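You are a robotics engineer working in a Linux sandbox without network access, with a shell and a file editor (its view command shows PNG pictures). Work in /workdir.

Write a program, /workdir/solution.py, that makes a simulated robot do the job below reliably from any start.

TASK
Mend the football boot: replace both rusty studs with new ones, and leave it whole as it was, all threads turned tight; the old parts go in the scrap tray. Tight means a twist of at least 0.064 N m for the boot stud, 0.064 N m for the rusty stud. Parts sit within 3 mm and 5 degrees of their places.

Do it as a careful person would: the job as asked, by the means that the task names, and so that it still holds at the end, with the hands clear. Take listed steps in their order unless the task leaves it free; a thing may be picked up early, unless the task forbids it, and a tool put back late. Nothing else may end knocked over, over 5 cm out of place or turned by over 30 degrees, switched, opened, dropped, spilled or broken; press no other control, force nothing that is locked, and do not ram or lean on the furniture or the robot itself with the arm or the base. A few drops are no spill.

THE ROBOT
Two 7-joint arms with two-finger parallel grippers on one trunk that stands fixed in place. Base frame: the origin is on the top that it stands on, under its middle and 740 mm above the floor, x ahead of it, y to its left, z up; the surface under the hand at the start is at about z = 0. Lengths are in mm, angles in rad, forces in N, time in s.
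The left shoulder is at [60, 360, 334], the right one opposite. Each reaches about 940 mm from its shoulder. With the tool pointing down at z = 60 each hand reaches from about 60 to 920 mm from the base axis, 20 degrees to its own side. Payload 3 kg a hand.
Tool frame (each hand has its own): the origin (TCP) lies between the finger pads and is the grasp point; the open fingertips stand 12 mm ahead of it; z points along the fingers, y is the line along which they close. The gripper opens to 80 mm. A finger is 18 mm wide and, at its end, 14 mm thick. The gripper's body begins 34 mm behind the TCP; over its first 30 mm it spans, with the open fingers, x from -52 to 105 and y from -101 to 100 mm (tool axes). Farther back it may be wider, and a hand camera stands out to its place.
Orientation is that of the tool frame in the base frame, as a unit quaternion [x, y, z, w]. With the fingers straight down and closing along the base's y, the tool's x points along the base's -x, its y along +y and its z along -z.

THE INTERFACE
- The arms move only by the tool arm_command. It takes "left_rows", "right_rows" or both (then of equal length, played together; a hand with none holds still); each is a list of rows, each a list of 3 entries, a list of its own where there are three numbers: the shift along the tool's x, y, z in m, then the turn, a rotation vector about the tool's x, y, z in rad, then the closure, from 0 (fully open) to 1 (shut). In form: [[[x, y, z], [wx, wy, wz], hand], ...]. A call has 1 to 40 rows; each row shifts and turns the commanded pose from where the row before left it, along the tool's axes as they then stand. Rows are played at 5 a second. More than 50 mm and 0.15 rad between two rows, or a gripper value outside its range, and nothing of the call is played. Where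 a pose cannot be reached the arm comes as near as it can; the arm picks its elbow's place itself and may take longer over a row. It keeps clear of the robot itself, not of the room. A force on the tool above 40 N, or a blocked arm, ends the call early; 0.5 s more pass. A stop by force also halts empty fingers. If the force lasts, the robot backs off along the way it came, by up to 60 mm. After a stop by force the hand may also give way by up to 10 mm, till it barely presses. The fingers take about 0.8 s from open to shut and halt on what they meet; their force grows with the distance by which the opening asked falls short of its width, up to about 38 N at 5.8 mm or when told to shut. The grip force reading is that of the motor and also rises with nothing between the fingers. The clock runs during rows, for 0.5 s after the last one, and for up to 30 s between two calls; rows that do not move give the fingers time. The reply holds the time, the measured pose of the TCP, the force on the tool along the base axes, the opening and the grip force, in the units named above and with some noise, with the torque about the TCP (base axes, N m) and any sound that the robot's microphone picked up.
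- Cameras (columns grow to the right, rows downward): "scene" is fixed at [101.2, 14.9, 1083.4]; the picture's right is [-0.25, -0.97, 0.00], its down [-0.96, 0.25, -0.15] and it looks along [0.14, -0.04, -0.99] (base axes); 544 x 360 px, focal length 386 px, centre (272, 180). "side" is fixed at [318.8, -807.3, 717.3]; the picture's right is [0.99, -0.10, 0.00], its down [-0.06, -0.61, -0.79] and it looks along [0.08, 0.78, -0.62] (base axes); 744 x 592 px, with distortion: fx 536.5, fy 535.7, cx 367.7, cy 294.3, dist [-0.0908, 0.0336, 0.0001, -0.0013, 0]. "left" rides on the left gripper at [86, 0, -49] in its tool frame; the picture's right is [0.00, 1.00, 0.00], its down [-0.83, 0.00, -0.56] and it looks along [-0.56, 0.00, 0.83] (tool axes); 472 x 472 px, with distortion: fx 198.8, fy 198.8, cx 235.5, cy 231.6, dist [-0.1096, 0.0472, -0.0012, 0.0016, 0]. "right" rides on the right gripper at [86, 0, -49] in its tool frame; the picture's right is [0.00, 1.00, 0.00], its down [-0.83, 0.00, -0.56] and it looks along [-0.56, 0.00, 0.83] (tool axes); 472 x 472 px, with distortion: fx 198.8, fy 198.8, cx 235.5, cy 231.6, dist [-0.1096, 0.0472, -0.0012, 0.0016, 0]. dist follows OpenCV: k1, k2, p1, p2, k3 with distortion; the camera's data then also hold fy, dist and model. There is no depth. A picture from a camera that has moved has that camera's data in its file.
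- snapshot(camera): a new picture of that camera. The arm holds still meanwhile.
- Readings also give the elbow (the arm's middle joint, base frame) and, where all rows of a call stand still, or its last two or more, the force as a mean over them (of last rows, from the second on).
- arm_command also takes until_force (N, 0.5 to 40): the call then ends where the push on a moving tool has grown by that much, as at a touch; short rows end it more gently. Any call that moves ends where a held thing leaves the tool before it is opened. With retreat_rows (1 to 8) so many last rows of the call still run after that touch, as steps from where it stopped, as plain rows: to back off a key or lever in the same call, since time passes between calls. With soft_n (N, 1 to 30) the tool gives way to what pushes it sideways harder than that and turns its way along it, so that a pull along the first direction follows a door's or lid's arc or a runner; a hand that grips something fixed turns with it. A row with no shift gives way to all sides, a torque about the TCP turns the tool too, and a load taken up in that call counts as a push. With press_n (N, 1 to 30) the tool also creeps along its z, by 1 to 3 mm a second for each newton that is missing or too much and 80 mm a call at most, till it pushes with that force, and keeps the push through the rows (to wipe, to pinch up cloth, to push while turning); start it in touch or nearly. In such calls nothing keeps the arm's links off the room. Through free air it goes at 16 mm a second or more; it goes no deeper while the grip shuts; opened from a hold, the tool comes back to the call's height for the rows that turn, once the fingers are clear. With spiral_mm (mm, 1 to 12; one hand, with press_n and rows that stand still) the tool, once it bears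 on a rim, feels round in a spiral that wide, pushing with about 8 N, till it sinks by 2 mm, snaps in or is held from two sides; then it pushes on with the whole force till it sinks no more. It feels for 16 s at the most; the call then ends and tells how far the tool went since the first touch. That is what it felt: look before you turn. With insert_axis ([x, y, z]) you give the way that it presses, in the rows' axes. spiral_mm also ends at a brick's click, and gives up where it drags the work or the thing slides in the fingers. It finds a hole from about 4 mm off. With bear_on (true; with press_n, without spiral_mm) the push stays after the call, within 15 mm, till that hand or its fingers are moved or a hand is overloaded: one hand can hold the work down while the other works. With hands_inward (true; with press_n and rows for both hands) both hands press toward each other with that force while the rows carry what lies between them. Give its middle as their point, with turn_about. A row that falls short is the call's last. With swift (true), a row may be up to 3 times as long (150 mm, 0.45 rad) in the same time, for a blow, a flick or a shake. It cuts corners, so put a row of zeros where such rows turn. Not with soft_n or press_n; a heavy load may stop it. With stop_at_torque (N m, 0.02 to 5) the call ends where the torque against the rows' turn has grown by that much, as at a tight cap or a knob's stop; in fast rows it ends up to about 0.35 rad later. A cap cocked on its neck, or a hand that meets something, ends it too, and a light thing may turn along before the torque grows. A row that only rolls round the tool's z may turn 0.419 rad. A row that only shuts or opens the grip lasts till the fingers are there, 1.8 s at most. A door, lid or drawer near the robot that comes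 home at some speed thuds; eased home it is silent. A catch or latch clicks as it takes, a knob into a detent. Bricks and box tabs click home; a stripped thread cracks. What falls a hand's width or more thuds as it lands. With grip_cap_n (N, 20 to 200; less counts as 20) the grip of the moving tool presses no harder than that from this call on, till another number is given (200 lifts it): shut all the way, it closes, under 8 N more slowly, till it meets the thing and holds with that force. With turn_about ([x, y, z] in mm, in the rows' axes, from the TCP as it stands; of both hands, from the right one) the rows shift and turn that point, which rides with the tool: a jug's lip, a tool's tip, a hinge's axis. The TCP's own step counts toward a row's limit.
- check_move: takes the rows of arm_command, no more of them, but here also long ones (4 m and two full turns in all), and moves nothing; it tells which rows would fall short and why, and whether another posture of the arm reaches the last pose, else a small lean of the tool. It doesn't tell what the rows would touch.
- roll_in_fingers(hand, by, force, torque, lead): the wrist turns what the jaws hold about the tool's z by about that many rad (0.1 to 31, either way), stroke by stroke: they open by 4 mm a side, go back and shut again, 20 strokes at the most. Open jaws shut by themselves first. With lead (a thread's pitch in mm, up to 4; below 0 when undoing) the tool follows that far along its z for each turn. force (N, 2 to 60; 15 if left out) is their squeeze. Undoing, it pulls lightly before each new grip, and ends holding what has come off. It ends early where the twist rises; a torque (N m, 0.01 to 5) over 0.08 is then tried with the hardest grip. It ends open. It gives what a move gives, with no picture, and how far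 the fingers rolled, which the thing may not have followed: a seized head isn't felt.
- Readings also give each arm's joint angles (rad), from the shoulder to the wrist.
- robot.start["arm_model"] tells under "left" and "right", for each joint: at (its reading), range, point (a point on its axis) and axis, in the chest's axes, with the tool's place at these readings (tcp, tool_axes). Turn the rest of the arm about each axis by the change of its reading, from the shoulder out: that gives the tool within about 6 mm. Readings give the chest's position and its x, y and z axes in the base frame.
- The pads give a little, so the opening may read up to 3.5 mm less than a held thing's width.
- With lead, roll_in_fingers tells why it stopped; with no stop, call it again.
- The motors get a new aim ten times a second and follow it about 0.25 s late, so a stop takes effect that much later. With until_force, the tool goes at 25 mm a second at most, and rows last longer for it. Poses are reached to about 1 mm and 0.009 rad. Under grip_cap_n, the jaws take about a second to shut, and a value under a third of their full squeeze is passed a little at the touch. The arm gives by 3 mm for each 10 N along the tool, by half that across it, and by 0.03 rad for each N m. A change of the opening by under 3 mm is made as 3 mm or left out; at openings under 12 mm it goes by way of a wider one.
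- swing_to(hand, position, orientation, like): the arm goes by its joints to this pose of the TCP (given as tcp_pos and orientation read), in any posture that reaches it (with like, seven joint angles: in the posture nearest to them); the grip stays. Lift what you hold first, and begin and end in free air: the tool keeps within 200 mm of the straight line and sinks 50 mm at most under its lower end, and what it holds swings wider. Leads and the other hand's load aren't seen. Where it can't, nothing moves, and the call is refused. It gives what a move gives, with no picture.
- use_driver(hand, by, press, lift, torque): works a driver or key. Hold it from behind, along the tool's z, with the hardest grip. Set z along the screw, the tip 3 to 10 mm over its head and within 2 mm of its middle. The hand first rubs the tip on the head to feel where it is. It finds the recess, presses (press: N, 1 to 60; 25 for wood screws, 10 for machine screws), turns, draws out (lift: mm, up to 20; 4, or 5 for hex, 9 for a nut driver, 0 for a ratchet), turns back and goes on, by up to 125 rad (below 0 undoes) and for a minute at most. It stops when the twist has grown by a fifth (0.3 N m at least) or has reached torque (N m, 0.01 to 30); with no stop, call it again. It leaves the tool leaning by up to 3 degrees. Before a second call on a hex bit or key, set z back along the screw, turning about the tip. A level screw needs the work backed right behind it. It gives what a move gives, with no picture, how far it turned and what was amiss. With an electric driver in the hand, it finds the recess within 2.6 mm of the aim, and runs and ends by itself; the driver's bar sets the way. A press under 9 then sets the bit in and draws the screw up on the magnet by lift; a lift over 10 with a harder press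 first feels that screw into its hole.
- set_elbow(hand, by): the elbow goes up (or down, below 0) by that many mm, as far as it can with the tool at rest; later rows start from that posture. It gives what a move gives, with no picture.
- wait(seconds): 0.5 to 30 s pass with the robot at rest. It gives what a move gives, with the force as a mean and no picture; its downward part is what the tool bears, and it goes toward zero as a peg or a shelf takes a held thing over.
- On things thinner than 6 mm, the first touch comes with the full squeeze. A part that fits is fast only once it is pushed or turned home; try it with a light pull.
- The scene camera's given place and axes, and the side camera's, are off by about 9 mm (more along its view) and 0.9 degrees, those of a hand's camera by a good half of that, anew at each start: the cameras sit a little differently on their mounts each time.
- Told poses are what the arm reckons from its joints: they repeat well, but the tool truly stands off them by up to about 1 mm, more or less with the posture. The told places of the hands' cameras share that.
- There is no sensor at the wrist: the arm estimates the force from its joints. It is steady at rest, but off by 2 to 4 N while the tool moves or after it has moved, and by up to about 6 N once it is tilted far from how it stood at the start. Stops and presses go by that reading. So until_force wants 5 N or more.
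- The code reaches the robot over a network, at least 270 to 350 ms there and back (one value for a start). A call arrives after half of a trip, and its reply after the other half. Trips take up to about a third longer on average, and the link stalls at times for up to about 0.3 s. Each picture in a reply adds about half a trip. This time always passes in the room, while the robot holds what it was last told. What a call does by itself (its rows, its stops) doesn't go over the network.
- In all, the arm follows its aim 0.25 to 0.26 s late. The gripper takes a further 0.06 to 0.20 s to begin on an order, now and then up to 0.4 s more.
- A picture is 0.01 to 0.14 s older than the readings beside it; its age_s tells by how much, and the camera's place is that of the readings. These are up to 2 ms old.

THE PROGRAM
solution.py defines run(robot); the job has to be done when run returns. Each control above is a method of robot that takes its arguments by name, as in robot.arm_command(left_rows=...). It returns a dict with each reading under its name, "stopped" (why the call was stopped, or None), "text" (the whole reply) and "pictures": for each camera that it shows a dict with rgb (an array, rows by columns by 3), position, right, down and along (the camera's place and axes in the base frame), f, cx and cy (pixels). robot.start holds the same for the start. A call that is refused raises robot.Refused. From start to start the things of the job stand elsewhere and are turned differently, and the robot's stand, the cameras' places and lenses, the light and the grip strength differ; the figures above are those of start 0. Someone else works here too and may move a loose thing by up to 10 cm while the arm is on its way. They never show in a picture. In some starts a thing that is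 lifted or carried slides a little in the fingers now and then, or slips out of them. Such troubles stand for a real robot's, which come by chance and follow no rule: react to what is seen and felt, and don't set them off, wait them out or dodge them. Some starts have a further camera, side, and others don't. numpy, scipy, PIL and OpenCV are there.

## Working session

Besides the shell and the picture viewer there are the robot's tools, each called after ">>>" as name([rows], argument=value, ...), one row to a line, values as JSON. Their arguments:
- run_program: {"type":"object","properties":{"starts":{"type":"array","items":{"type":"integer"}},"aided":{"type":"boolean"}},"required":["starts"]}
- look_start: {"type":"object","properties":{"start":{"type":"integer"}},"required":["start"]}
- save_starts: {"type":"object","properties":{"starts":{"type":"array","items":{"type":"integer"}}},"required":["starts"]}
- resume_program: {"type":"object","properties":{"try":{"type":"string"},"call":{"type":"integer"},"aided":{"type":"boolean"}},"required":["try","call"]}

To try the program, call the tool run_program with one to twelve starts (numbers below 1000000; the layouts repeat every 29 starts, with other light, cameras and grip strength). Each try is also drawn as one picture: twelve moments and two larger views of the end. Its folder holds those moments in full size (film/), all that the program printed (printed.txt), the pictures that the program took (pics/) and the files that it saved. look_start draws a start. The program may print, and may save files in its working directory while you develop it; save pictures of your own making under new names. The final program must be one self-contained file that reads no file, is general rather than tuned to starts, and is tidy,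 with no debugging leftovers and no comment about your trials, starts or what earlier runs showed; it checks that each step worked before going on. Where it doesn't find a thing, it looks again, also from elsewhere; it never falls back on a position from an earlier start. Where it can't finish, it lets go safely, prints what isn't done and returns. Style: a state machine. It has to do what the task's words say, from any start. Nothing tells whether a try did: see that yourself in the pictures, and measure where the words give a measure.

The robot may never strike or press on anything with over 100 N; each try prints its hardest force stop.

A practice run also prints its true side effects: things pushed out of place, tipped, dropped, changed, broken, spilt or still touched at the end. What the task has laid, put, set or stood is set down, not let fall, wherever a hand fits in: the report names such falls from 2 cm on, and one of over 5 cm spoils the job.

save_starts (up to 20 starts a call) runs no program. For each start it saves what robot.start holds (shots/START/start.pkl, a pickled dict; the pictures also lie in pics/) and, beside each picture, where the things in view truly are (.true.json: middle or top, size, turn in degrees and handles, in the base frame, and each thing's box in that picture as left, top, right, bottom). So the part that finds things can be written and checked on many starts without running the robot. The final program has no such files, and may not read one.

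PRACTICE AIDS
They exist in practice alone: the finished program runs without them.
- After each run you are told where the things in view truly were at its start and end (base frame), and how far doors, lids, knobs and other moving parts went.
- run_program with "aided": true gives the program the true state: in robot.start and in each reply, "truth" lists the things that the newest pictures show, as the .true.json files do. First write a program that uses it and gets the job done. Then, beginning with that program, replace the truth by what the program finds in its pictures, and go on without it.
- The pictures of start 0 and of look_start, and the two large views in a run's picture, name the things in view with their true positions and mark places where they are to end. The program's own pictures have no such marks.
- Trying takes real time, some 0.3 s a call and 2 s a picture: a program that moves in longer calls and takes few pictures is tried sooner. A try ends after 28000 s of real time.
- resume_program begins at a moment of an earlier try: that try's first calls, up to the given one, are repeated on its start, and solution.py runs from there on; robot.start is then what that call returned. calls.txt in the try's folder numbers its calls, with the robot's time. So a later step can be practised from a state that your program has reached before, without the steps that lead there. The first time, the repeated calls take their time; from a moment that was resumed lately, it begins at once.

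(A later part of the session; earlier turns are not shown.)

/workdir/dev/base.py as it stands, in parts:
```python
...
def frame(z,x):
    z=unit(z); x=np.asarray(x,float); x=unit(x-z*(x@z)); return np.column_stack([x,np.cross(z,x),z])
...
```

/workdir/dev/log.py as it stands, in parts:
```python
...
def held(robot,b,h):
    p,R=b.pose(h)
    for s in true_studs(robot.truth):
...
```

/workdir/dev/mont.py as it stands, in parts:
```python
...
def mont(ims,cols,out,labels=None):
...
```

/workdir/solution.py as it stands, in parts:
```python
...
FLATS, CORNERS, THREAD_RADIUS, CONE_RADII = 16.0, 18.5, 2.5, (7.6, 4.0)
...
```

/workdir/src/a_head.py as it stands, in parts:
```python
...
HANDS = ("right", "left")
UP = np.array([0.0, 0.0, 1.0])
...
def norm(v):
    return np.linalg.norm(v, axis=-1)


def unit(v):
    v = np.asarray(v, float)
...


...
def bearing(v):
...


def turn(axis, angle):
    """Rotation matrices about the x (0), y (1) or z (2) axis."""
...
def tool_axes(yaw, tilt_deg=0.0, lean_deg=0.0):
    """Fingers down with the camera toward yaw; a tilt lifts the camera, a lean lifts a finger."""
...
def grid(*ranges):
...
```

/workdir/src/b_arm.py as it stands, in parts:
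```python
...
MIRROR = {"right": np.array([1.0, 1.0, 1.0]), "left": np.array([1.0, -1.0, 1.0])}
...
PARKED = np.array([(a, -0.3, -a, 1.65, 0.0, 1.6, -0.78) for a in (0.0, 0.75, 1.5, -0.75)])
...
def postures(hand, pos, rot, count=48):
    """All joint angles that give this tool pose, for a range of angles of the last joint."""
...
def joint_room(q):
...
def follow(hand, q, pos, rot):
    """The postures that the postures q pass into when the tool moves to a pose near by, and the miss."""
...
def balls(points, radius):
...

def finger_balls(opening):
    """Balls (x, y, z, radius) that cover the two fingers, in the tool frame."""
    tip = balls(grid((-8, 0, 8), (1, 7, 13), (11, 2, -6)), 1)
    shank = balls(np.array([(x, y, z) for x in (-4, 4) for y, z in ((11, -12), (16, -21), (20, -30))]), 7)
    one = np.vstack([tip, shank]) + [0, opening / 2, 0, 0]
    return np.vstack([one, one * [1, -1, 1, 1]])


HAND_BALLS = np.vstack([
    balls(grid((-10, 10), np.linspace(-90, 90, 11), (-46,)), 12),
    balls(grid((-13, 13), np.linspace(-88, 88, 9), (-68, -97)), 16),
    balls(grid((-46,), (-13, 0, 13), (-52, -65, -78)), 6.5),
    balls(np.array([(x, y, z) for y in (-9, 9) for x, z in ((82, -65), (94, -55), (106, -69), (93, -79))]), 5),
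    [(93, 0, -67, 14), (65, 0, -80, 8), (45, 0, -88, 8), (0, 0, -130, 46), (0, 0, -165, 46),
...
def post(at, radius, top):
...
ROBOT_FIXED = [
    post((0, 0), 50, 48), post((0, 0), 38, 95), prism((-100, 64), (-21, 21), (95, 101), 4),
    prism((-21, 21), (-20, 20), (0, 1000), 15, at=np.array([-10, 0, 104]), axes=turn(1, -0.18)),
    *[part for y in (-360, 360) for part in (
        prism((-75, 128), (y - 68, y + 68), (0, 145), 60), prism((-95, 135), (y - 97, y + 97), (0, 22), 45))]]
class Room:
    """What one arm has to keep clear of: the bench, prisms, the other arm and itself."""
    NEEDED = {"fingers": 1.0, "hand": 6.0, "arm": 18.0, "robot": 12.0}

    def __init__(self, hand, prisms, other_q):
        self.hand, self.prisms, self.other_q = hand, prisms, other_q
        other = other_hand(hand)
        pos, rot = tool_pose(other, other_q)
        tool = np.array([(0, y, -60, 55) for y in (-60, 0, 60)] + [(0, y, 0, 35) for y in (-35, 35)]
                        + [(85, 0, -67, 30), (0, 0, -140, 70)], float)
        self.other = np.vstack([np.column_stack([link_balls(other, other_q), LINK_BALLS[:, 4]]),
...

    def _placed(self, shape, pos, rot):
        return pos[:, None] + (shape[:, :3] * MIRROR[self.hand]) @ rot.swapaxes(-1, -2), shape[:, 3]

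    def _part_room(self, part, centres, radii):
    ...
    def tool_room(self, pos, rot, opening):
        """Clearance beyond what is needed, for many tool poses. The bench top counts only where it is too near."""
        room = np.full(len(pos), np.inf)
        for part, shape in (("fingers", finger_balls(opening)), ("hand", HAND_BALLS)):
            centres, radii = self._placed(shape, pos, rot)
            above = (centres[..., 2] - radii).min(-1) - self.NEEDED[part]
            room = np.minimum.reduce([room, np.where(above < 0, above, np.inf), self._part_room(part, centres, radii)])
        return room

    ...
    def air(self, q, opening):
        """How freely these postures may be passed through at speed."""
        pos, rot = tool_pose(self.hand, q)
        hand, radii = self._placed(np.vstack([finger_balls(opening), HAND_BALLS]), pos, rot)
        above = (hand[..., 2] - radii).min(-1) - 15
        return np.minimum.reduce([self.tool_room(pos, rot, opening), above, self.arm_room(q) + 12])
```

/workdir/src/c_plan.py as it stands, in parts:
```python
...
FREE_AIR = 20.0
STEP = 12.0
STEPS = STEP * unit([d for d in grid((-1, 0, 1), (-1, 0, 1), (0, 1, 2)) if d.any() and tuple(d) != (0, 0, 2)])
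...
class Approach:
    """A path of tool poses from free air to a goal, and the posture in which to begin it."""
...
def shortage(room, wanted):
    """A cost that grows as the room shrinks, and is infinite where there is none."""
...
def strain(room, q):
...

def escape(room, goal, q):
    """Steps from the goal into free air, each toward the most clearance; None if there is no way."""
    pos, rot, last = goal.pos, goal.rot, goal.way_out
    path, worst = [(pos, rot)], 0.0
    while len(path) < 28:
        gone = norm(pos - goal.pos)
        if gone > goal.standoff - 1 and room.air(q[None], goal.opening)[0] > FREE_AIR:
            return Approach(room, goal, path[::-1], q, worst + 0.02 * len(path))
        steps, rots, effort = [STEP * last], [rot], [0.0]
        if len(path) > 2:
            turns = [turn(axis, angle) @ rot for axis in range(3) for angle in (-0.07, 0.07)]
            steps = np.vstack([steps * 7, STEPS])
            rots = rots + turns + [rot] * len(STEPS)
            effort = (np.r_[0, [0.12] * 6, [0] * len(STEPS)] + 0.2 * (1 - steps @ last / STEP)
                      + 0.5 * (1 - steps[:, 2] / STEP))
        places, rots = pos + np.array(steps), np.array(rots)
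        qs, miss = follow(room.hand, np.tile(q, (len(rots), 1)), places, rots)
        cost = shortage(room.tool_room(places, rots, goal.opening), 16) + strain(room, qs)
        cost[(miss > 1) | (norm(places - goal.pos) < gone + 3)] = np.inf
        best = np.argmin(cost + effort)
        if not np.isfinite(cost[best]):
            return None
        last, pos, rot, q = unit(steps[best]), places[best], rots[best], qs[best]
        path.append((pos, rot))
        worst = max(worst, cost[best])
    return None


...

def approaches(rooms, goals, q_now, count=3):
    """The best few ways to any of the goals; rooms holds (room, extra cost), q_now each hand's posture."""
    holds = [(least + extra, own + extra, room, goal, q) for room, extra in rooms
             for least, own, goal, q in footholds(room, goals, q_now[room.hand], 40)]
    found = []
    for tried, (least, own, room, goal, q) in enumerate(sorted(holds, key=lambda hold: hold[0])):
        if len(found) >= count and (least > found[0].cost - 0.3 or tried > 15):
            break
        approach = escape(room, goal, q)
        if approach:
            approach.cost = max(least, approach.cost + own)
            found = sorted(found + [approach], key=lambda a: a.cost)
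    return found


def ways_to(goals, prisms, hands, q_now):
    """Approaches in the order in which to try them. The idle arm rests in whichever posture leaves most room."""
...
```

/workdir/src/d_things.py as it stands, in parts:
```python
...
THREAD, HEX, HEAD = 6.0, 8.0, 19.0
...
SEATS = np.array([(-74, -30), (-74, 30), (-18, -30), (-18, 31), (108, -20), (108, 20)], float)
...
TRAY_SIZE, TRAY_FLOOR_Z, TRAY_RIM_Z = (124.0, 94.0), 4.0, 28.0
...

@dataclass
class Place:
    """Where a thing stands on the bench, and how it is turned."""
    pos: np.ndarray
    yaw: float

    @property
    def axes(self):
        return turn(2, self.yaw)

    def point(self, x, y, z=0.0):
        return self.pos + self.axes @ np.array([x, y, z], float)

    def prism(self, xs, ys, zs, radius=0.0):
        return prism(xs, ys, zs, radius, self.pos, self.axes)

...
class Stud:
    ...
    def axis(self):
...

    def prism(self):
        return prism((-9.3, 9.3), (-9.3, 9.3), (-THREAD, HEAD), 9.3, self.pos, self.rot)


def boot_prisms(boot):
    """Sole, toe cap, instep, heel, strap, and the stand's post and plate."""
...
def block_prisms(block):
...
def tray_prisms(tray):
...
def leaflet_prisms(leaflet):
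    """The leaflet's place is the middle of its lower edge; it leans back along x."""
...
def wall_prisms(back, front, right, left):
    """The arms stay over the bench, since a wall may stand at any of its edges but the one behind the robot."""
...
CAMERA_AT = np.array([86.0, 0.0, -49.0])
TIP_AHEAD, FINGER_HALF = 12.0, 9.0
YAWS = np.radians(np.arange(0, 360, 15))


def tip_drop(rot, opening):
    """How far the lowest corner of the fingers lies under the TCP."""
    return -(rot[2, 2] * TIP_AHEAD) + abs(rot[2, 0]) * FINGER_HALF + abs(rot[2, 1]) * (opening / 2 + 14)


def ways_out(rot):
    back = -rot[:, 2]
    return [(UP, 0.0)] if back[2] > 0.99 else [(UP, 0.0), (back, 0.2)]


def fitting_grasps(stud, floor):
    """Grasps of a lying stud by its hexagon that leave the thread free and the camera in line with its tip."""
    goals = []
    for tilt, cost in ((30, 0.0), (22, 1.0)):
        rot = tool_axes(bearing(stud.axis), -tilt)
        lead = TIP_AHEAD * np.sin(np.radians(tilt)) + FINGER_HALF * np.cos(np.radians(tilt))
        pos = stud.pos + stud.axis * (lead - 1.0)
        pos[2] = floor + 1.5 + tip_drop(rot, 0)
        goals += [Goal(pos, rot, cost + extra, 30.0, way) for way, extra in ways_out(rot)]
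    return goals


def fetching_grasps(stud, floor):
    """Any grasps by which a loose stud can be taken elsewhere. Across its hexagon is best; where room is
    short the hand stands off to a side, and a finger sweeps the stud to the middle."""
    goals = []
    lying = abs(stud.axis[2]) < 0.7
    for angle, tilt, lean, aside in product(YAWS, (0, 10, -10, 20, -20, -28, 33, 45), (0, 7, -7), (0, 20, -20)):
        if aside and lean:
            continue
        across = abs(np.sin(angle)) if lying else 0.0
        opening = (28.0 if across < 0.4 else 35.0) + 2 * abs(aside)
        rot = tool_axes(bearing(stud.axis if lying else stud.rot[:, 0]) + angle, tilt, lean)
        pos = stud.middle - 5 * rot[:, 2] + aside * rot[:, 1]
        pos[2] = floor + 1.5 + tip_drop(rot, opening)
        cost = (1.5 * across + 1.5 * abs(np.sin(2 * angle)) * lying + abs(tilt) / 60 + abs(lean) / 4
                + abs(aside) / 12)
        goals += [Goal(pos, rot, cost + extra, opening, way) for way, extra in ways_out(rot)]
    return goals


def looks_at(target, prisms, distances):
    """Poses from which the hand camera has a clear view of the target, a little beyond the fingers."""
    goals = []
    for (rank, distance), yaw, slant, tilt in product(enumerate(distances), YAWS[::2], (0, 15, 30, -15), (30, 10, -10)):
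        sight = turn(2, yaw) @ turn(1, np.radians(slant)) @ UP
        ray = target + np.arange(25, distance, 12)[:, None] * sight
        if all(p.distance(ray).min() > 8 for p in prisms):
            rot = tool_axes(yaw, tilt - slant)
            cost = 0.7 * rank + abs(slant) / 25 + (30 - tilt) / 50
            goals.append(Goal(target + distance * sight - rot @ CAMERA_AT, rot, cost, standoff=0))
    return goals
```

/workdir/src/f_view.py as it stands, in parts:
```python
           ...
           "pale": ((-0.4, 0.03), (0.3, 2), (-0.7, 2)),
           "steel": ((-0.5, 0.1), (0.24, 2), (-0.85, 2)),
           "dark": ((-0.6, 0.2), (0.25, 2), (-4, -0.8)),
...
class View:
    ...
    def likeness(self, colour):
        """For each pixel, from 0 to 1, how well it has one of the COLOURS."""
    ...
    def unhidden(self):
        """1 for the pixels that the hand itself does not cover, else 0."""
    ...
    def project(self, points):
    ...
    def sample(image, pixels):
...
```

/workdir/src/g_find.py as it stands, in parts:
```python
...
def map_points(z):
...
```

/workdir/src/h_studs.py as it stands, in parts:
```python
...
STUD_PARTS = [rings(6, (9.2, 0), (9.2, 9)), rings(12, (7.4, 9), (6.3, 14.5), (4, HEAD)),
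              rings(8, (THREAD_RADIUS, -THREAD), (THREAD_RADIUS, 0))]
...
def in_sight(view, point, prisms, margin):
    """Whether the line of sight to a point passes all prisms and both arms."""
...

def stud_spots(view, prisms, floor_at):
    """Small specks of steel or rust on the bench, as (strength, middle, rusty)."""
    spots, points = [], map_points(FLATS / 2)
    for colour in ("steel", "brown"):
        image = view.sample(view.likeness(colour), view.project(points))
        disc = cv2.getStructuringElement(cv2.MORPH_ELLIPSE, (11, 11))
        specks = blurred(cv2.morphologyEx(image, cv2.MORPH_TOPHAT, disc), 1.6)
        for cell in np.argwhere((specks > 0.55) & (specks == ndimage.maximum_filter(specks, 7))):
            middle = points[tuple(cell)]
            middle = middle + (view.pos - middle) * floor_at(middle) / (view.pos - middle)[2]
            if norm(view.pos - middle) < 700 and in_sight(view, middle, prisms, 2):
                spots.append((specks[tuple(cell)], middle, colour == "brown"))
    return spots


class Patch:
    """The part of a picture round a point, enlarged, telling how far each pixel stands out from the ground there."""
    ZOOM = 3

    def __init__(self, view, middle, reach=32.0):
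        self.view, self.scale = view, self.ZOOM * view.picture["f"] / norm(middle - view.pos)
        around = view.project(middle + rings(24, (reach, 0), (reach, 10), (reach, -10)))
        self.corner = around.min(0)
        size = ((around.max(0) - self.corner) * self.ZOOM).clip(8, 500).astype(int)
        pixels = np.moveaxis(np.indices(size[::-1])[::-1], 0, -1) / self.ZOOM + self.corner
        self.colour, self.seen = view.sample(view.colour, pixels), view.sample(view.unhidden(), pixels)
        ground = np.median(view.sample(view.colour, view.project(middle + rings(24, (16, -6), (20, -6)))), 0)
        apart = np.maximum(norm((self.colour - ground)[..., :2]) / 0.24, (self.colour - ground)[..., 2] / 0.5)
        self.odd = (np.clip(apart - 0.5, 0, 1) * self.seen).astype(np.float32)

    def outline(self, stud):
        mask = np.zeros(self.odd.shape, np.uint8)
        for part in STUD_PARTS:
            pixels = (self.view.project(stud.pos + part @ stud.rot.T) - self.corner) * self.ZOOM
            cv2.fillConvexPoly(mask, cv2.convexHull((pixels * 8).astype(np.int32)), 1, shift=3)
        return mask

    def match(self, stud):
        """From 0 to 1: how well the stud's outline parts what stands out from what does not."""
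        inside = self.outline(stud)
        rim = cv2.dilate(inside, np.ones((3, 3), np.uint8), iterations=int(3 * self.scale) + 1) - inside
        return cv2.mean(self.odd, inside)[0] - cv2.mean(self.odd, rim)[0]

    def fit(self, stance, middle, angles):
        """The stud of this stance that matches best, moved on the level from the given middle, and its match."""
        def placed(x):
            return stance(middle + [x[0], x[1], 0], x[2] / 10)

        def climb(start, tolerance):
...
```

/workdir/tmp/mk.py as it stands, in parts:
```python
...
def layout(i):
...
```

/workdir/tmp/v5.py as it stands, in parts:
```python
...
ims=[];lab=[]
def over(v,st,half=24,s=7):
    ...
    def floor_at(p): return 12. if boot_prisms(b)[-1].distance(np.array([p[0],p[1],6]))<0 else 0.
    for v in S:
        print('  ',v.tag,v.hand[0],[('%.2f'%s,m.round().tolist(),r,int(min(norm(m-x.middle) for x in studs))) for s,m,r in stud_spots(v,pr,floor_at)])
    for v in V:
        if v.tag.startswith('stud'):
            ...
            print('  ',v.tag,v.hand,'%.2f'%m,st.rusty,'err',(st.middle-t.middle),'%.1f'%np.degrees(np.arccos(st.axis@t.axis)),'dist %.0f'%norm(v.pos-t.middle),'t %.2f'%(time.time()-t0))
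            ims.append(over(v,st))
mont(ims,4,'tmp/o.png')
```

View /workdir/tmp/o.png

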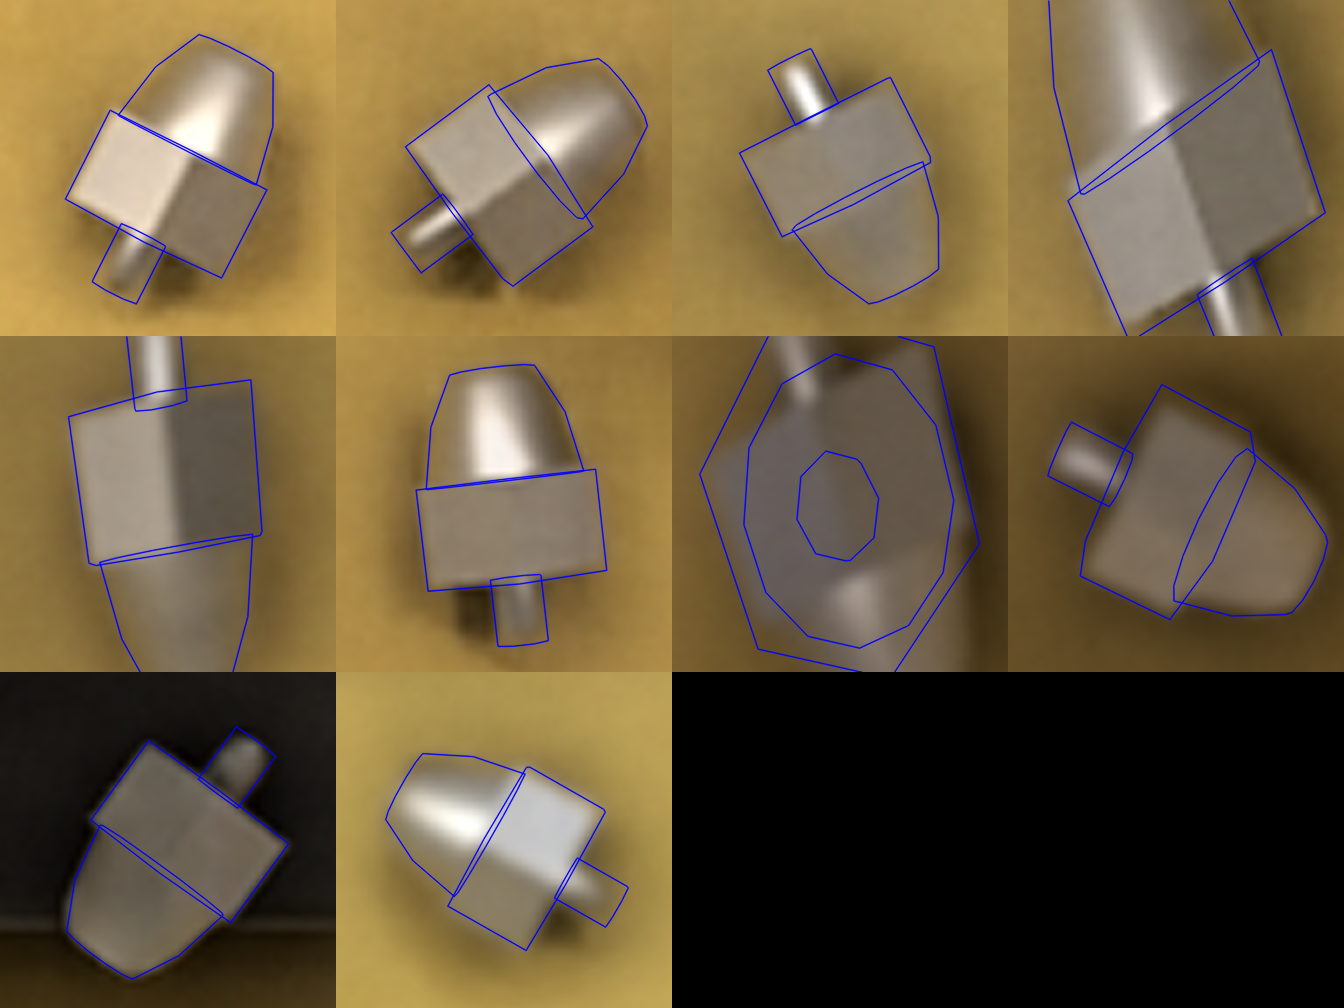

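```bash
cd /workdir; python3 - <<'E'
s=open('src/h_studs.py').read()
a=s.index('def stud_spots'); b=s.index('class Patch')
s=s[:a]+'''def specks(view, floor_at):
    """The middles of the specks of steel or rust in a picture that are as large as a stud."""
    points = map_points(FLATS / 2)
    for colour in ("steel", "brown"):
        image = view.sample(view.likeness(colour), view.project(points))
        pieces, _ = ndimage.label(ndimage.binary_opening(image > 0.5, np.ones((3, 3))))
        for number, box in enumerate(ndimage.find_objects(pieces), 1):
            if max(pieces[box].shape) * MAP_CELL < 55:
                piece = points[box][pieces[box] == number]
                middle = piece.mean(0)
                if 130 < len(piece) * MAP_CELL ** 2 < 1000:
                    yield middle + (view.pos - middle) * floor_at(middle) / (view.pos - middle)[2]


def stud_spots(views, prisms, floor_at):
    """Where loose studs seem to be; those on which the pictures agree best come first."""
    def shows(view, point):
        return norm(view.pos - point) < 650 and in_sight(view, point, prisms, 2)

    found = [(view, middle) for view in views for middle in specks(view, floor_at) if shows(view, middle)]
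    found.sort(key=lambda pair: norm(pair[0].pos - pair[1]))
    spots = []
    for _, middle in found:
        if all(norm(middle - spot) > 18 for _, spot in spots):
            agreeing = sum(norm(other - middle) < 18 for _, other in found)
            spots.append((agreeing / (0.5 + sum(shows(view, middle) for view in views)), middle))
    return [spot for _, spot in sorted(spots, key=lambda pair: -pair[0])]


'''+s[b:]
open('src/h_studs.py','w').write(s)
s=open('src/f_view.py').read()
s=s.replace('"steel": ((-0.5, 0.1), (0.24, 2), (-0.85, 2))','"steel": ((-0.5, 0.06), (0.3, 2), (-1.0, 2))')
open('src/f_view.py','w').write(s)
s=open('tmp/v5.py').read()
s=s.replace('''    for v in S:
        print('  ',v.tag,v.hand[0],[('%.2f'%s,m.round().tolist(),r,int(min(norm(m-x.middle) for x in studs))) for s,m,r in stud_spots(v,pr,floor_at)])
''','''    t0=time.time(); print('  ',[(m.round().astype(int).tolist(),int(min(norm(m-x.middle) for x in studs))) for m in stud_spots(S,pr,floor_at)],round(time.time()-t0,1))
''').replace("ims.append(over(v,st))","ims.append(over(v,st)); P=Patch(v,t.middle); ims.append(cv2.resize((P.odd*255).astype(np.uint8),(336,336)))").replace("mont(ims,4","mont(ims,6")
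open('tmp/v5.py','w').write(s)
E
OMP_NUM_THREADS=1 python3 tmp/v5.py runs/019_start{29,30,31,32,34,35} 2>/dev/null | grep -v stud[01]
```

```text
runs/019_start29
   [([339, -354, 8], 1), ([305, -393, 8], 2), ([293, 42, 20], 396), ([288, -45, 20], 311), ([284, -235, 8], 129)] 0.3
runs/019_start30
   [([148, -182, 8], 4), ([112, -66, 8], 4), ([246, -174, 8], 94), ([246, 167, 20], 265), ([315, -268, 8], 185), ([294, -174, 8], 142)] 0.3
runs/019_start31
   [([165, 121, 8], 1), ([147, 163, 8], 3), ([432, 398, 8], 365), ([297, 234, 20], 163), ([346, -24, 8], 233)] 0.3
runs/019_start32
   [([278, -163, 8], 89), ([366, -165, 8], 2), ([184, -234, 8], 2), ([297, 17, 20], 193), ([286, -334, 8], 143)] 0.3
runs/019_start34
   [([118, -38, 8], 6), ([132, -114, 8], 6), ([283, -234, 8], 189), ([290, 320, 8], 391), ([296, 117, 20], 228), ([309, 247, 8], 337), ([365, -316, 8], 305), ([289, -46, 20], 164), ([300, 280, 8], 360)] 0.4
runs/019_start35
   [([364, -268, 8], 2), ([249, 80, 20], 1), ([297, 279, 8], 204), ([405, 254, 8], 234), ([248, 119, 20], 38), ([251, 35, 20], 45), ([320, -317, 8], 67), ([243, -42, 20], 123), ([405, 273, 8], 248), ([405, 294, 8], 265), ([238, -232, 8], 130)] 0.4
```

View /workdir/tmp/o.png

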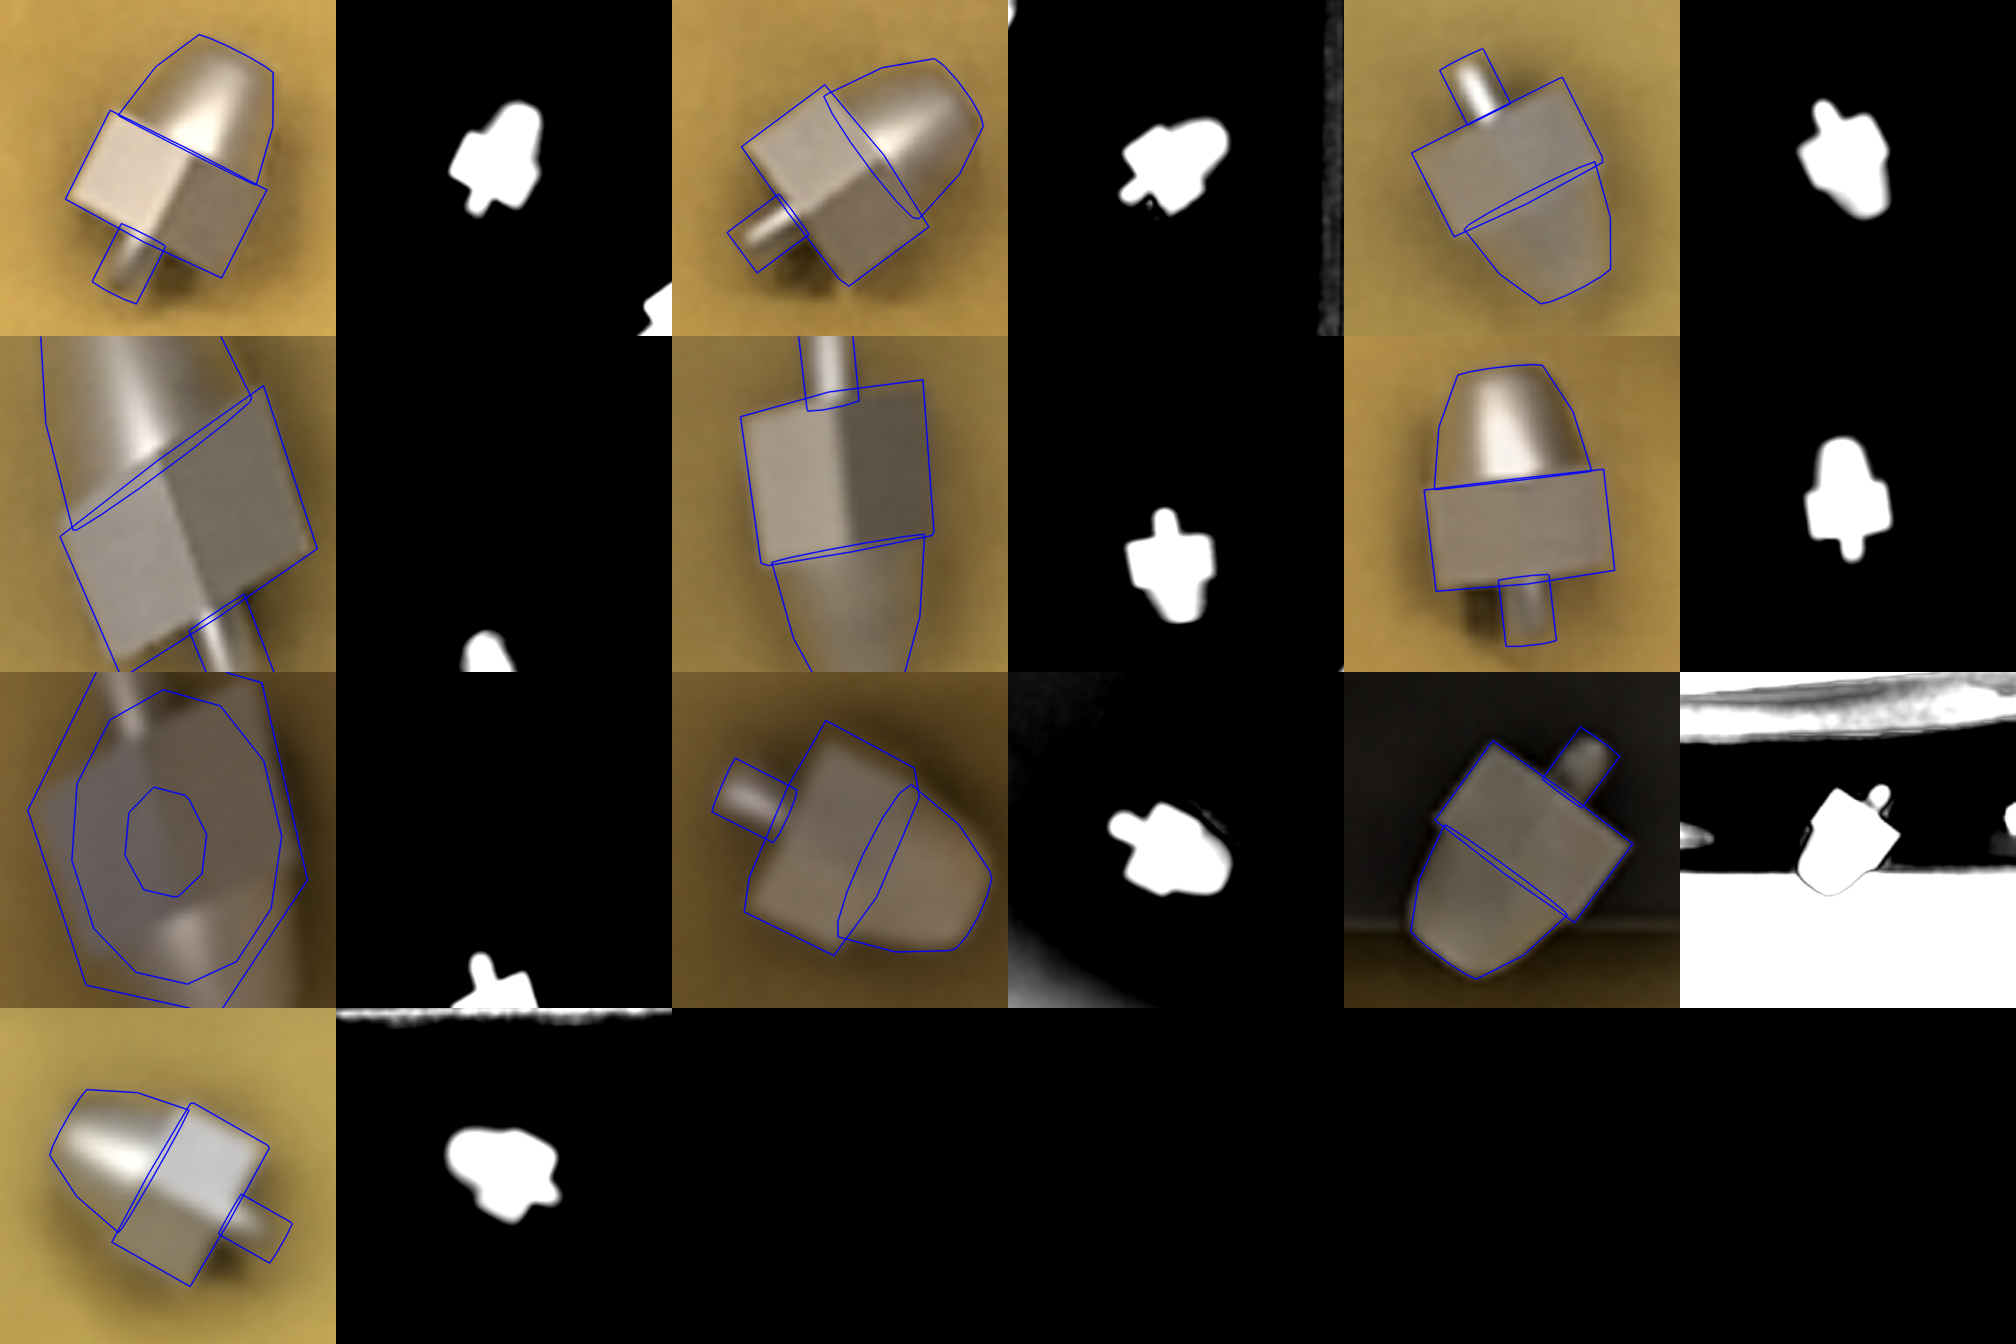

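```bash
cd /workdir; python3 - <<'E'
s=open('src/h_studs.py').read()
a=s.index('class Patch'); b=s.index('    def match')
s=s[:a]+'''class Patch:
    """A picture's part round a point, as if looked at straight, and how far it stands out from the ground there."""
    SIZE, CELL = 200, 0.25

    def __init__(self, view, middle):
        sight = unit(middle - view.pos)
        right = unit(np.cross(view.axes[:, 1], sight))
        self.eye, self.axes = view.pos, np.column_stack([right, np.cross(sight, right), sight])
        self.focal = norm(middle - view.pos) / self.CELL
        cells = np.moveaxis(np.indices((self.SIZE, self.SIZE))[::-1], 0, -1) - self.SIZE / 2
        pixels = view.project(middle + self.CELL * cells @ self.axes[:, :2].T)
        self.colour, self.seen = view.sample(view.colour, pixels), view.sample(view.unhidden(), pixels) > 0.9
        self.ground = np.median(self.colour[self.seen], 0) if self.seen.any() else np.zeros(3)
        apart = self.colour - self.ground
        apart = np.maximum(norm(apart[..., :2]) / 0.24, apart[..., 2] / 0.5)
        self.odd = np.minimum(np.clip(apart - 0.5, 0, 1), 1 - view.sample(view.likeness("bench"), pixels) ** 2)

    def outline(self, stud):
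        mask = np.zeros(self.odd.shape, np.uint8)
        for part in STUD_PARTS:
            seen = (stud.pos + part @ stud.rot.T - self.eye) @ self.axes
            pixels = seen[:, :2] / seen[:, 2:] * self.focal + self.SIZE / 2
            cv2.fillConvexPoly(mask, cv2.convexHull((pixels * 8).astype(np.int32)), 1, shift=3)
        return mask

'''+s[b:]
s=s.replace('''        rim = cv2.dilate(inside, np.ones((3, 3), np.uint8), iterations=int(3 * self.scale) + 1) - inside
        return cv2.mean(self.odd, inside)[0] - cv2.mean(self.odd, rim)[0]''','''        rim = cv2.dilate(inside, np.ones((25, 25), np.uint8)) - inside
        return cv2.mean(self.odd, inside * self.seen)[0] - cv2.mean(self.odd, rim * self.seen)[0]''')
open('src/h_studs.py','w').write(s)

s=open('src/b_arm.py').read()
s=s.replace('''def finger_balls(opening):
    """Balls (x, y, z, radius) that cover the two fingers, in the tool frame."""
    tip = balls(grid((-8, 0, 8), (1, 7, 13), (11, 2, -6)), 1)
    shank = balls(np.array([(x, y, z) for x in (-4, 4) for y, z in ((11, -12), (16, -21), (20, -30))]), 7)
    one = np.vstack([tip, shank]) + [0, opening / 2, 0, 0]
    return np.vstack([one, one * [1, -1, 1, 1]])


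HAND_BALLS''','''# Balls (x, y, z, radius) that cover the shut fingers and the rest of the hand, in the tool frame.
FINGER_BALLS = np.vstack([
    balls(grid((-8, 0, 8), (-13, -7, -1, 1, 7, 13), (11, 2, -6)), 1),
    *[balls(grid((-4, 4), (-y, y), (z,)), 7) for y, z in ((11, -12), (16, -21), (20, -30))]])
HAND_BALLS''')
s=s.replace('''    def _placed(self, shape, pos, rot):
        return pos[:, None] + (shape[:, :3] * MIRROR[self.hand]) @ rot.swapaxes(-1, -2), shape[:, 3]
''','''    def _placed(self, shape, pos, rot, opening=0.0):
        spread = np.reshape(opening, (-1, 1, 1)) / 2 * np.sign(shape[:, :3]) * [0, 1, 0]
        return pos[:, None] + ((shape[:, :3] + spread) * MIRROR[self.hand]) @ rot.swapaxes(-1, -2), shape[:, 3]
''')
s=s.replace('''        for part, shape in (("fingers", finger_balls(opening)), ("hand", HAND_BALLS)):
            centres, radii = self._placed(shape, pos, rot)
''','''        for part, shape, spread in (("fingers", FINGER_BALLS, opening), ("hand", HAND_BALLS, 0.0)):
            centres, radii = self._placed(shape, pos, rot, spread)
''')
s=s.replace('''        hand, radii = self._placed(np.vstack([finger_balls(opening), HAND_BALLS]), pos, rot)
        above = (hand[..., 2] - radii).min(-1) - 15
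''','''        hand, radii = self._placed(np.vstack([FINGER_BALLS, HAND_BALLS]), pos, rot)
        above = (hand[..., 2] - radii).min(-1) - 15
''')
s=s.replace('NEEDED = {"fingers": 1.0, "hand": 6.0, "arm": 18.0, "robot": 12.0}','NEEDED = {"fingers": 1.0, "hand": 3.0, "arm": 14.0, "robot": 11.0}')
s=s.replace('''    post((0, 0), 50, 48)''','''    post((0, 0), 50, 48)''')
open('src/b_arm.py','w').write(s)

s=open('src/c_plan.py').read()
a=s.index('@dataclass\nclass Goal'); b=s.index('@dataclass\nclass Approach')
s=s[:a]+'''@dataclass
class Goal:
    """A tool pose to work at. The tool leaves it straight along one of the ways out, and goes on slowly
    for the standoff at least. Sweep is how far the work there rolls the hand."""
    pos: np.ndarray
    rot: np.ndarray
    cost: float = 0.0
    opening: float = 30.0
    ways_out: tuple = (UP,)
    standoff: float = 48.0
    sweep: float = 0.0
    note: object = None


'''+s[b:]
a=s.index('def escape'); b=s.index('def approaches')
s=s[:a]+'''def escape(room, goal, q, breadth=6):
    """Steps from the goal into free air by the roomiest way; None if there is none."""
    ways = [(0.0, 0.0, [(goal.pos, goal.rot)], q, way_out) for way_out in goal.ways_out]
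    for count in range(28):
        options = []
        for spent, worst, path, q, last in ways:
            pos, rot = path[-1]
            gone = norm(pos - goal.pos)
            if gone > goal.standoff - 1 and room.air(q[None], goal.opening)[0] > FREE_AIR:
                return Approach(room, goal, path[::-1], q, worst + 0.02 * count)
            moves = [(STEP * last, rot, 0.0)]
            if count > 1:
                moves += [(STEP * last, turn(axis, angle) @ rot, 0.12) for axis in range(3) for angle in (-0.07, 0.07)]
                moves += [(step, rot, 0.2 * (1 - step @ last / STEP)) for step in STEPS]
            options += [(spent + effort + 0.5 * (1 - step[2] / STEP), worst, path, q, step, pos + step, turned)
                        for step, turned, effort in moves if norm(pos + step - goal.pos) > gone + 3]
        if not options:
            break
        spent, worst, paths, qs, steps, places, rots = zip(*options)
        qs, miss = follow(room.hand, np.array(qs), np.array(places), np.array(rots))
        cost = shortage(room.tool_room(np.array(places), np.array(rots), goal.opening), 20) + strain(room, qs)
        cost[miss > 1] = np.inf
        ways = []
        for i in np.argsort(cost + spent):
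            if np.isfinite(cost[i]) and len(ways) < breadth and all(np.abs(qs[i] - way[3]).max() > 0.02 for way in ways):
                ways.append((spent[i] + cost[i], max(worst[i], cost[i]), paths[i] + [(places[i], rots[i])], qs[i],
                             unit(steps[i])))
    return None


def footholds(room, goals, q_now, count):
    """The most promising goals that this arm can stand at, as (least cost, own cost, goal, posture)."""
    pos, rot, opening = (np.array([getattr(goal, name) for goal in goals]) for name in ("pos", "rot", "opening"))
    rolls = goals[0].sweep * np.linspace(-1, 1, 7 if goals[0].sweep else 1)
    tight = np.concatenate([
        shortage(np.min([room.tool_room(pos[some], rot[some] @ turn(2, roll), opening[some]) for roll in rolls], 0), 20)
        for some in np.array_split(np.arange(len(goals)), len(goals) // 200 + 1)])
    found = []
    for i in np.argsort(tight + [goal.cost for goal in goals])[:600]:
        if len(found) >= count or not np.isfinite(tight[i]):
            break
        q = postures(room.hand, goals[i].pos, goals[i].rot)
        q = q[joint_room(q) > 0.06]
        if len(q):
            own = goals[i].cost + 0.25 * np.abs(q[:, 2]) + 0.1 * np.abs(q[:, 4]) + 0.1 * np.abs(q - q_now).max(-1)
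            least = own + tight[i] + np.max([strain(room, q + roll * np.eye(7)[6]) for roll in rolls[::3]], 0)
            best = least.argmin()
            if np.isfinite(least[best]):
                found.append((least[best], own[best], goals[i], q[best]))
    return found


'''+s[b:]
s=s.replace('''        if len(found) >= count and (least > found[0].cost - 0.3 or tried > 15):
            break''','''        if tried > 40 or len(found) >= count and (least > found[0].cost - 0.3 or tried > 12):
            break''')
open('src/c_plan.py','w').write(s)

s=open('src/d_things.py').read()
a=s.index('def tip_drop'); b=s.index('def looks_at')
s=s[:a]+'''def ways_out(rot):
    """Upward directions in which a thing slides out from between the fingers."""
    level = unit(np.cross(rot[:, 1], UP))
    return tuple(np.cos(a) * UP + np.sin(a) * level for a in np.radians((0, 30, -30, 60, -60)))


def low_grasp(point, rot, along):
    """The TCP's place at which the pads take a point at their given x, the fingers reaching just under it."""
    height = TIP_AHEAD * -rot[2, 2] + FINGER_HALF * abs(rot[2, 0]) - (FLATS / 2 - FLOOR_GAP)
    return point - along * rot[:, 0] + (height + along * rot[2, 0]) / rot[2, 2] * rot[:, 2]


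def fitting_grasps(stud):
    """The grasp of a lying stud by its hexagon that leaves the thread free and has the camera over its tip."""
    rot = tool_axes(bearing(stud.axis), -FITTING_TILT)
    return [Goal(low_grasp(stud.pos, rot, 0.8 - FINGER_HALF), rot, ways_out=ways_out(rot))]


def fetching_grasps(stud, count):
    """Any grasps by which a loose stud can be taken elsewhere. Across its hexagon is best; where room is
    short the hand stands off to a side, and a finger sweeps the stud to the middle."""
    random = np.random.default_rng(count)
    goals = []
    for yaw, tilt, aside, along in random.uniform((0, -40, -26, -2), (2 * np.pi, 57, 26, 2), (count, 4)):
        rot = tool_axes(yaw, tilt)
        aside *= len(goals) % 2
        endwise = abs(rot[:, 1] @ stud.axis)
        pos = low_grasp(stud.pos + 5.5 * stud.axis, rot, along - np.clip(FINGER_HALF * rot[2, 0], -4.2, 4.2))
        cost = 1.5 * endwise + 3 * endwise * np.sqrt(max(1 - endwise ** 2, 0)) + abs(tilt) / 40 + abs(aside) / 12
        goals.append(Goal(pos + aside * rot[:, 1], rot, cost + abs(along) / 4, 28 + 8 * endwise + 1.7 * abs(aside),
                          ways_out(rot)))
    return goals


def top_grasps(seat, height):
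    """Grasps of the stud in a seat from above, with room to turn it."""
    return [Goal(seat + height * UP, tool_axes(yaw), opening=26.0, sweep=1.1) for yaw in YAWS]


def standing_poses(held, seat):
    """Poses that stand a stud, given in the tool frame, on its thread over a seat."""
    goals = []
    for yaw in YAWS:
        rot = Rotation.align_vectors([UP], [held.axis])[0].as_matrix()
        rot = turn(2, yaw) @ rot
        goals.append(Goal(seat + THREAD * UP - rot @ held.pos, rot, opening=27.0, standoff=36.0))
    return goals


def tray_poses(held, tray, taken):
    """Poses that set a stud, held from above, down in the tray, away from those that lie there."""
    goals = []
    for x, y, yaw, tilt in product((-28, 0, 28), (-12, 0, 12), YAWS[::2], (0, 20, -20)):
        rot, spot = tool_axes(yaw, tilt), tray.point(x, y, TRAY_FLOOR_Z)
        lowest = max(-(held.points() @ rot[2]).min(), TIP_AHEAD + 3)
        crowded = sum(np.clip(45 - norm(spot - other), 0, None) / 8 for other in taken)
        goals.append(Goal(spot + lowest * UP, rot, abs(tilt) / 20 + abs(y) / 30 + crowded, 26.0))
    return goals


'''+s[b:]
s=s.replace('''TIP_AHEAD, FINGER_HALF = 12.0, 9.0
''','''TIP_AHEAD, FINGER_HALF, FLOOR_GAP = 12.0, 9.0, 1.3
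FITTING_TILT = 12.0
''')
s=s.replace('''    def prism(self):
        return prism((-9.3''','''    def points(self):
        return self.pos + np.vstack(STUD_PARTS) @ self.rot.T

    def seen_from(self, pos, rot):
        return Stud((self.pos - pos) @ rot, rot.T @ self.rot, self.rusty)

    def prism(self):
        return prism((-9.3''')
s=s.replace("(30, 10, -10)):","(30, 10, -5)):")
open('src/d_things.py','w').write(s)
E
cat > tmp/feas.py <<'E'
exec(open('/workdir/dev/env.py').read())
def world(i):
    boot,tray,leaf,studs,walls=layout(i)
    block=Place(boot.point(-270,-81),0)
    fixed=boot_prisms(boot)+tray_prisms(tray)+block_prisms(block)+(leaflet_prisms(leaf) if leaf else [])+wall_prisms(*walls)
    def pr(skip=()): return fixed+[post(boot.point(*x),10,163) for k,x in enumerate(SEATS) if k not in skip]
    return boot,tray,leaf,studs,pr
Q={h:PARKED[0] for h in HANDS}
def desc(A):
    if not A: return 'NONE'
    a=A[0]; r=a.goal.rot
    return '%s c%.1f y%.0f t%.0f o%.0f n%d'%(a.room.hand[0],a.cost,np.degrees(bearing(r[:,0])),np.degrees(np.arcsin(r[2,0])),a.goal.opening,len(a.path))
if __name__=='__main__' and len(sys.argv)>1:
  for i in map(int,sys.argv[1:]):
    boot,tray,leaf,studs,pr=world(i); out=[]; t0=time.time()
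    for k,s in enumerate(studs):
        P=pr()+[studs[1-k].prism()]
        L=ways_to(looks_at(s.middle,pr()+ROBOT_FIXED,(140,180,230,290)),P+[s.prism()],HANDS,Q)
        A=ways_to(fitting_grasps(s),P,HANDS,Q) if abs(s.axis[2])<.5 else []
        o='look %.0f '%norm(L[0].goal.pos+L[0].goal.rot@CAMERA_AT-s.middle) if L else 'NOLOOK '
        o+='fit '+desc(A)
        if not A or A[0].cost>4:
            for n in (600,6000):
                A=ways_to(fetching_grasps(s,n),P,HANDS,Q)
                if A and A[0].cost<5: break
            o+=' fetch%d '%n+desc(A)
        out.append(o)
    print(i,' | '.join(out),'t%.0f'%(time.time()-t0),flush=True)
E
export OMP_NUM_THREADS=1; python3 tmp/v5.py runs/019_start{29,30,31,32,34,35} 2>/dev/null | grep stud[01]; (timeout 550 python3 tmp/feas.py $(seq 0 2 28) > tmp/f0.txt 2>&1 &  timeout 550 python3 tmp/feas.py $(seq 1 2 27) > tmp/f1.txt 2>&1; wait); cat tmp/f0.txt tmp/f1.txt | sort -n
```

```text
   stud0 right 0.86 False err [-1.54 -1.03  0.  ] 0.8 dist 131 t 0.13
   stud1 right 0.86 False err [-1.15 -0.55  0.  ] 0.3 dist 131 t 0.13
   stud0 left 0.87 False err [-2.21  0.45  0.  ] 0.2 dist 138 t 0.13
   stud1 left 0.85 False err [-0.54 -1.13  0.  ] 1.9 dist 134 t 0.12
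   stud0 left 0.86 False err [-0.97 -0.66  0.  ] 0.7 dist 175 t 0.11
   stud1 right 0.87 False err [-0.72 -0.53  0.  ] 0.4 dist 128 t 0.12
   stud0 left 0.90 False err [-1.33  0.73  0.  ] 0.6 dist 132 t 0.12
   stud1 left 0.88 False err [-0.72  1.06  0.  ] 1.5 dist 133 t 0.12
   stud0 left 0.84 False err [-0.74  0.1   0.  ] 1.7 dist 133 t 0.12
   stud1 right 0.86 False err [-0.96  0.44  0.  ] 178.4 dist 143 t 0.12
0 look 140 fit l c1.2 y152 t-12 o30 n5 | look 140 fit l c1.5 y126 t-12 o30 n5 t2
1 look 140 fit NONE fetch600 l c2.5 y-91 t-5 o36 n6 | look 140 fit NONE fetch600 l c5.0 y86 t34 o32 n6 t5
2 look 140 fit NONE fetch6000 r c5.9 y172 t-4 o36 n6 | look 140 fit NONE fetch6000 r c5.7 y-36 t45 o50 n5 t27
3 look 180 fit NONE fetch6000 NONE | look 140 fit NONE fetch600 r c1.4 y37 t-33 o29 n5 t10
4 look 140 fit NONE fetch600 r c1.9 y-83 t-1 o36 n5 | look 140 fit l c0.6 y-42 t-12 o30 n5 t2
5 look 140 fit NONE fetch6000 l c6.1 y-164 t6 o35 n11 | look 140 fit NONE fetch600 l c4.1 y-136 t-23 o36 n5 t14
6 look 140 fit NONE fetch6000 NONE | look 140 fit l c1.0 y61 t-12 o30 n5 t10
7 look 140 fit NONE fetch600 r c3.8 y-12 t-30 o32 n6 | look 140 fit l c0.8 y-119 t-12 o30 n5 t2
8 look 140 fit r c2.2 y172 t-12 o30 n6 | look 140 fit NONE fetch600 r c2.6 y166 t2 o31 n5 t2
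9 look 140 fit NONE fetch6000 r c6.9 y-167 t-19 o35 n8 | look 140 fit NONE fetch600 l c3.7 y-85 t-12 o35 n5 t13
10 look 140 fit l c0.4 y37 t-12 o30 n5 | look 140 fit NONE fetch600 r c3.5 y-83 t-1 o33 n6 t2
11 look 140 fit NONE fetch600 r c2.8 y-91 t-5 o29 n5 | look 140 fit NONE fetch600 l c4.8 y-180 t-8 o34 n6 t4
12 look 140 fit NONE fetch6000 l c4.5 y-53 t-33 o35 n6 | look 140 fit NONE fetch6000 r c4.2 y166 t-25 o28 n6 t25
13 look 140 fit NONE fetch600 l c2.4 y18 t3 o36 n5 | look 140 fit NONE fetch600 r c4.5 y-178 t-3 o36 n7 t4
14 look 140 fit NONE fetch6000 l c4.6 y-59 t-24 o36 n6 | look 140 fit NONE fetch600 l c3.1 y-178 t-3 o36 n6 t13
15 look 140 fit l c0.3 y-56 t-12 o30 n5 | look 140 fit NONE fetch600 l c1.6 y115 t39 o28 n5 t2
16 look 140 fit NONE fetch6000 l c5.6 y158 t-35 o28 n13 | look 140 fit NONE fetch600 l c3.0 y-176 t41 o28 n6 t16
17 look 140 fit NONE fetch600 l c4.2 y-12 t-30 o33 n6 | look 140 fit NONE fetch600 l c3.0 y-98 t-18 o29 n6 t4
18 look 140 fit r c0.9 y-16 t-12 o30 n6 | look 140 fit r c2.3 y90 t-12 o30 n5 t2
19 look 140 fit NONE fetch600 l c2.8 y130 t40 o30 n5 | look 180 fit NONE fetch6000 r c5.3 y-166 t-14 o29 n9 t15
20 look 140 fit r c0.5 y-80 t-12 o30 n6 | look 140 fit NONE fetch600 l c4.1 y141 t25 o34 n6 t4
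21 look 140 fit r c1.0 y48 t-12 o30 n5 | look 140 fit NONE fetch6000 r c5.4 y159 t-21 o36 n6 t14
22 look 140 fit l c3.0 y6 t-12 o30 n6 | look 140 fit l c2.8 y101 t-12 o30 n5 t2
23 look 140 fit NONE fetch600 r c1.3 y-155 t22 o28 n5 | look 140 fit l c0.3 y68 t-12 o30 n6 t2
24 look 140 fit NONE fetch600 r c2.5 y-33 t-1 o36 n5 | look 140 fit l c1.3 y-66 t-12 o30 n6 t2
25 look 140 fit NONE fetch600 l c4.1 y45 t3 o31 n10 | look 140 fit NONE fetch600 l c2.8 y97 t33 o31 n5 t4
26 look 140 fit l c0.5 y-56 t-12 o30 n5 | look 140 fit NONE fetch600 l c3.7 y-178 t-3 o36 n6 t2
27 look 140 fit NONE fetch600 l c2.3 y7 t14 o36 n5 | look 140 fit NONE fetch600 l c2.3 y-154 t-0 o36 n6 t3
28 look 140 fit NONE fetch600 l c4.0 y11 t-28 o33 n6 | look 140 fit NONE fetch600 l c2.5 y-180 t-8 o28 n6 t4
```

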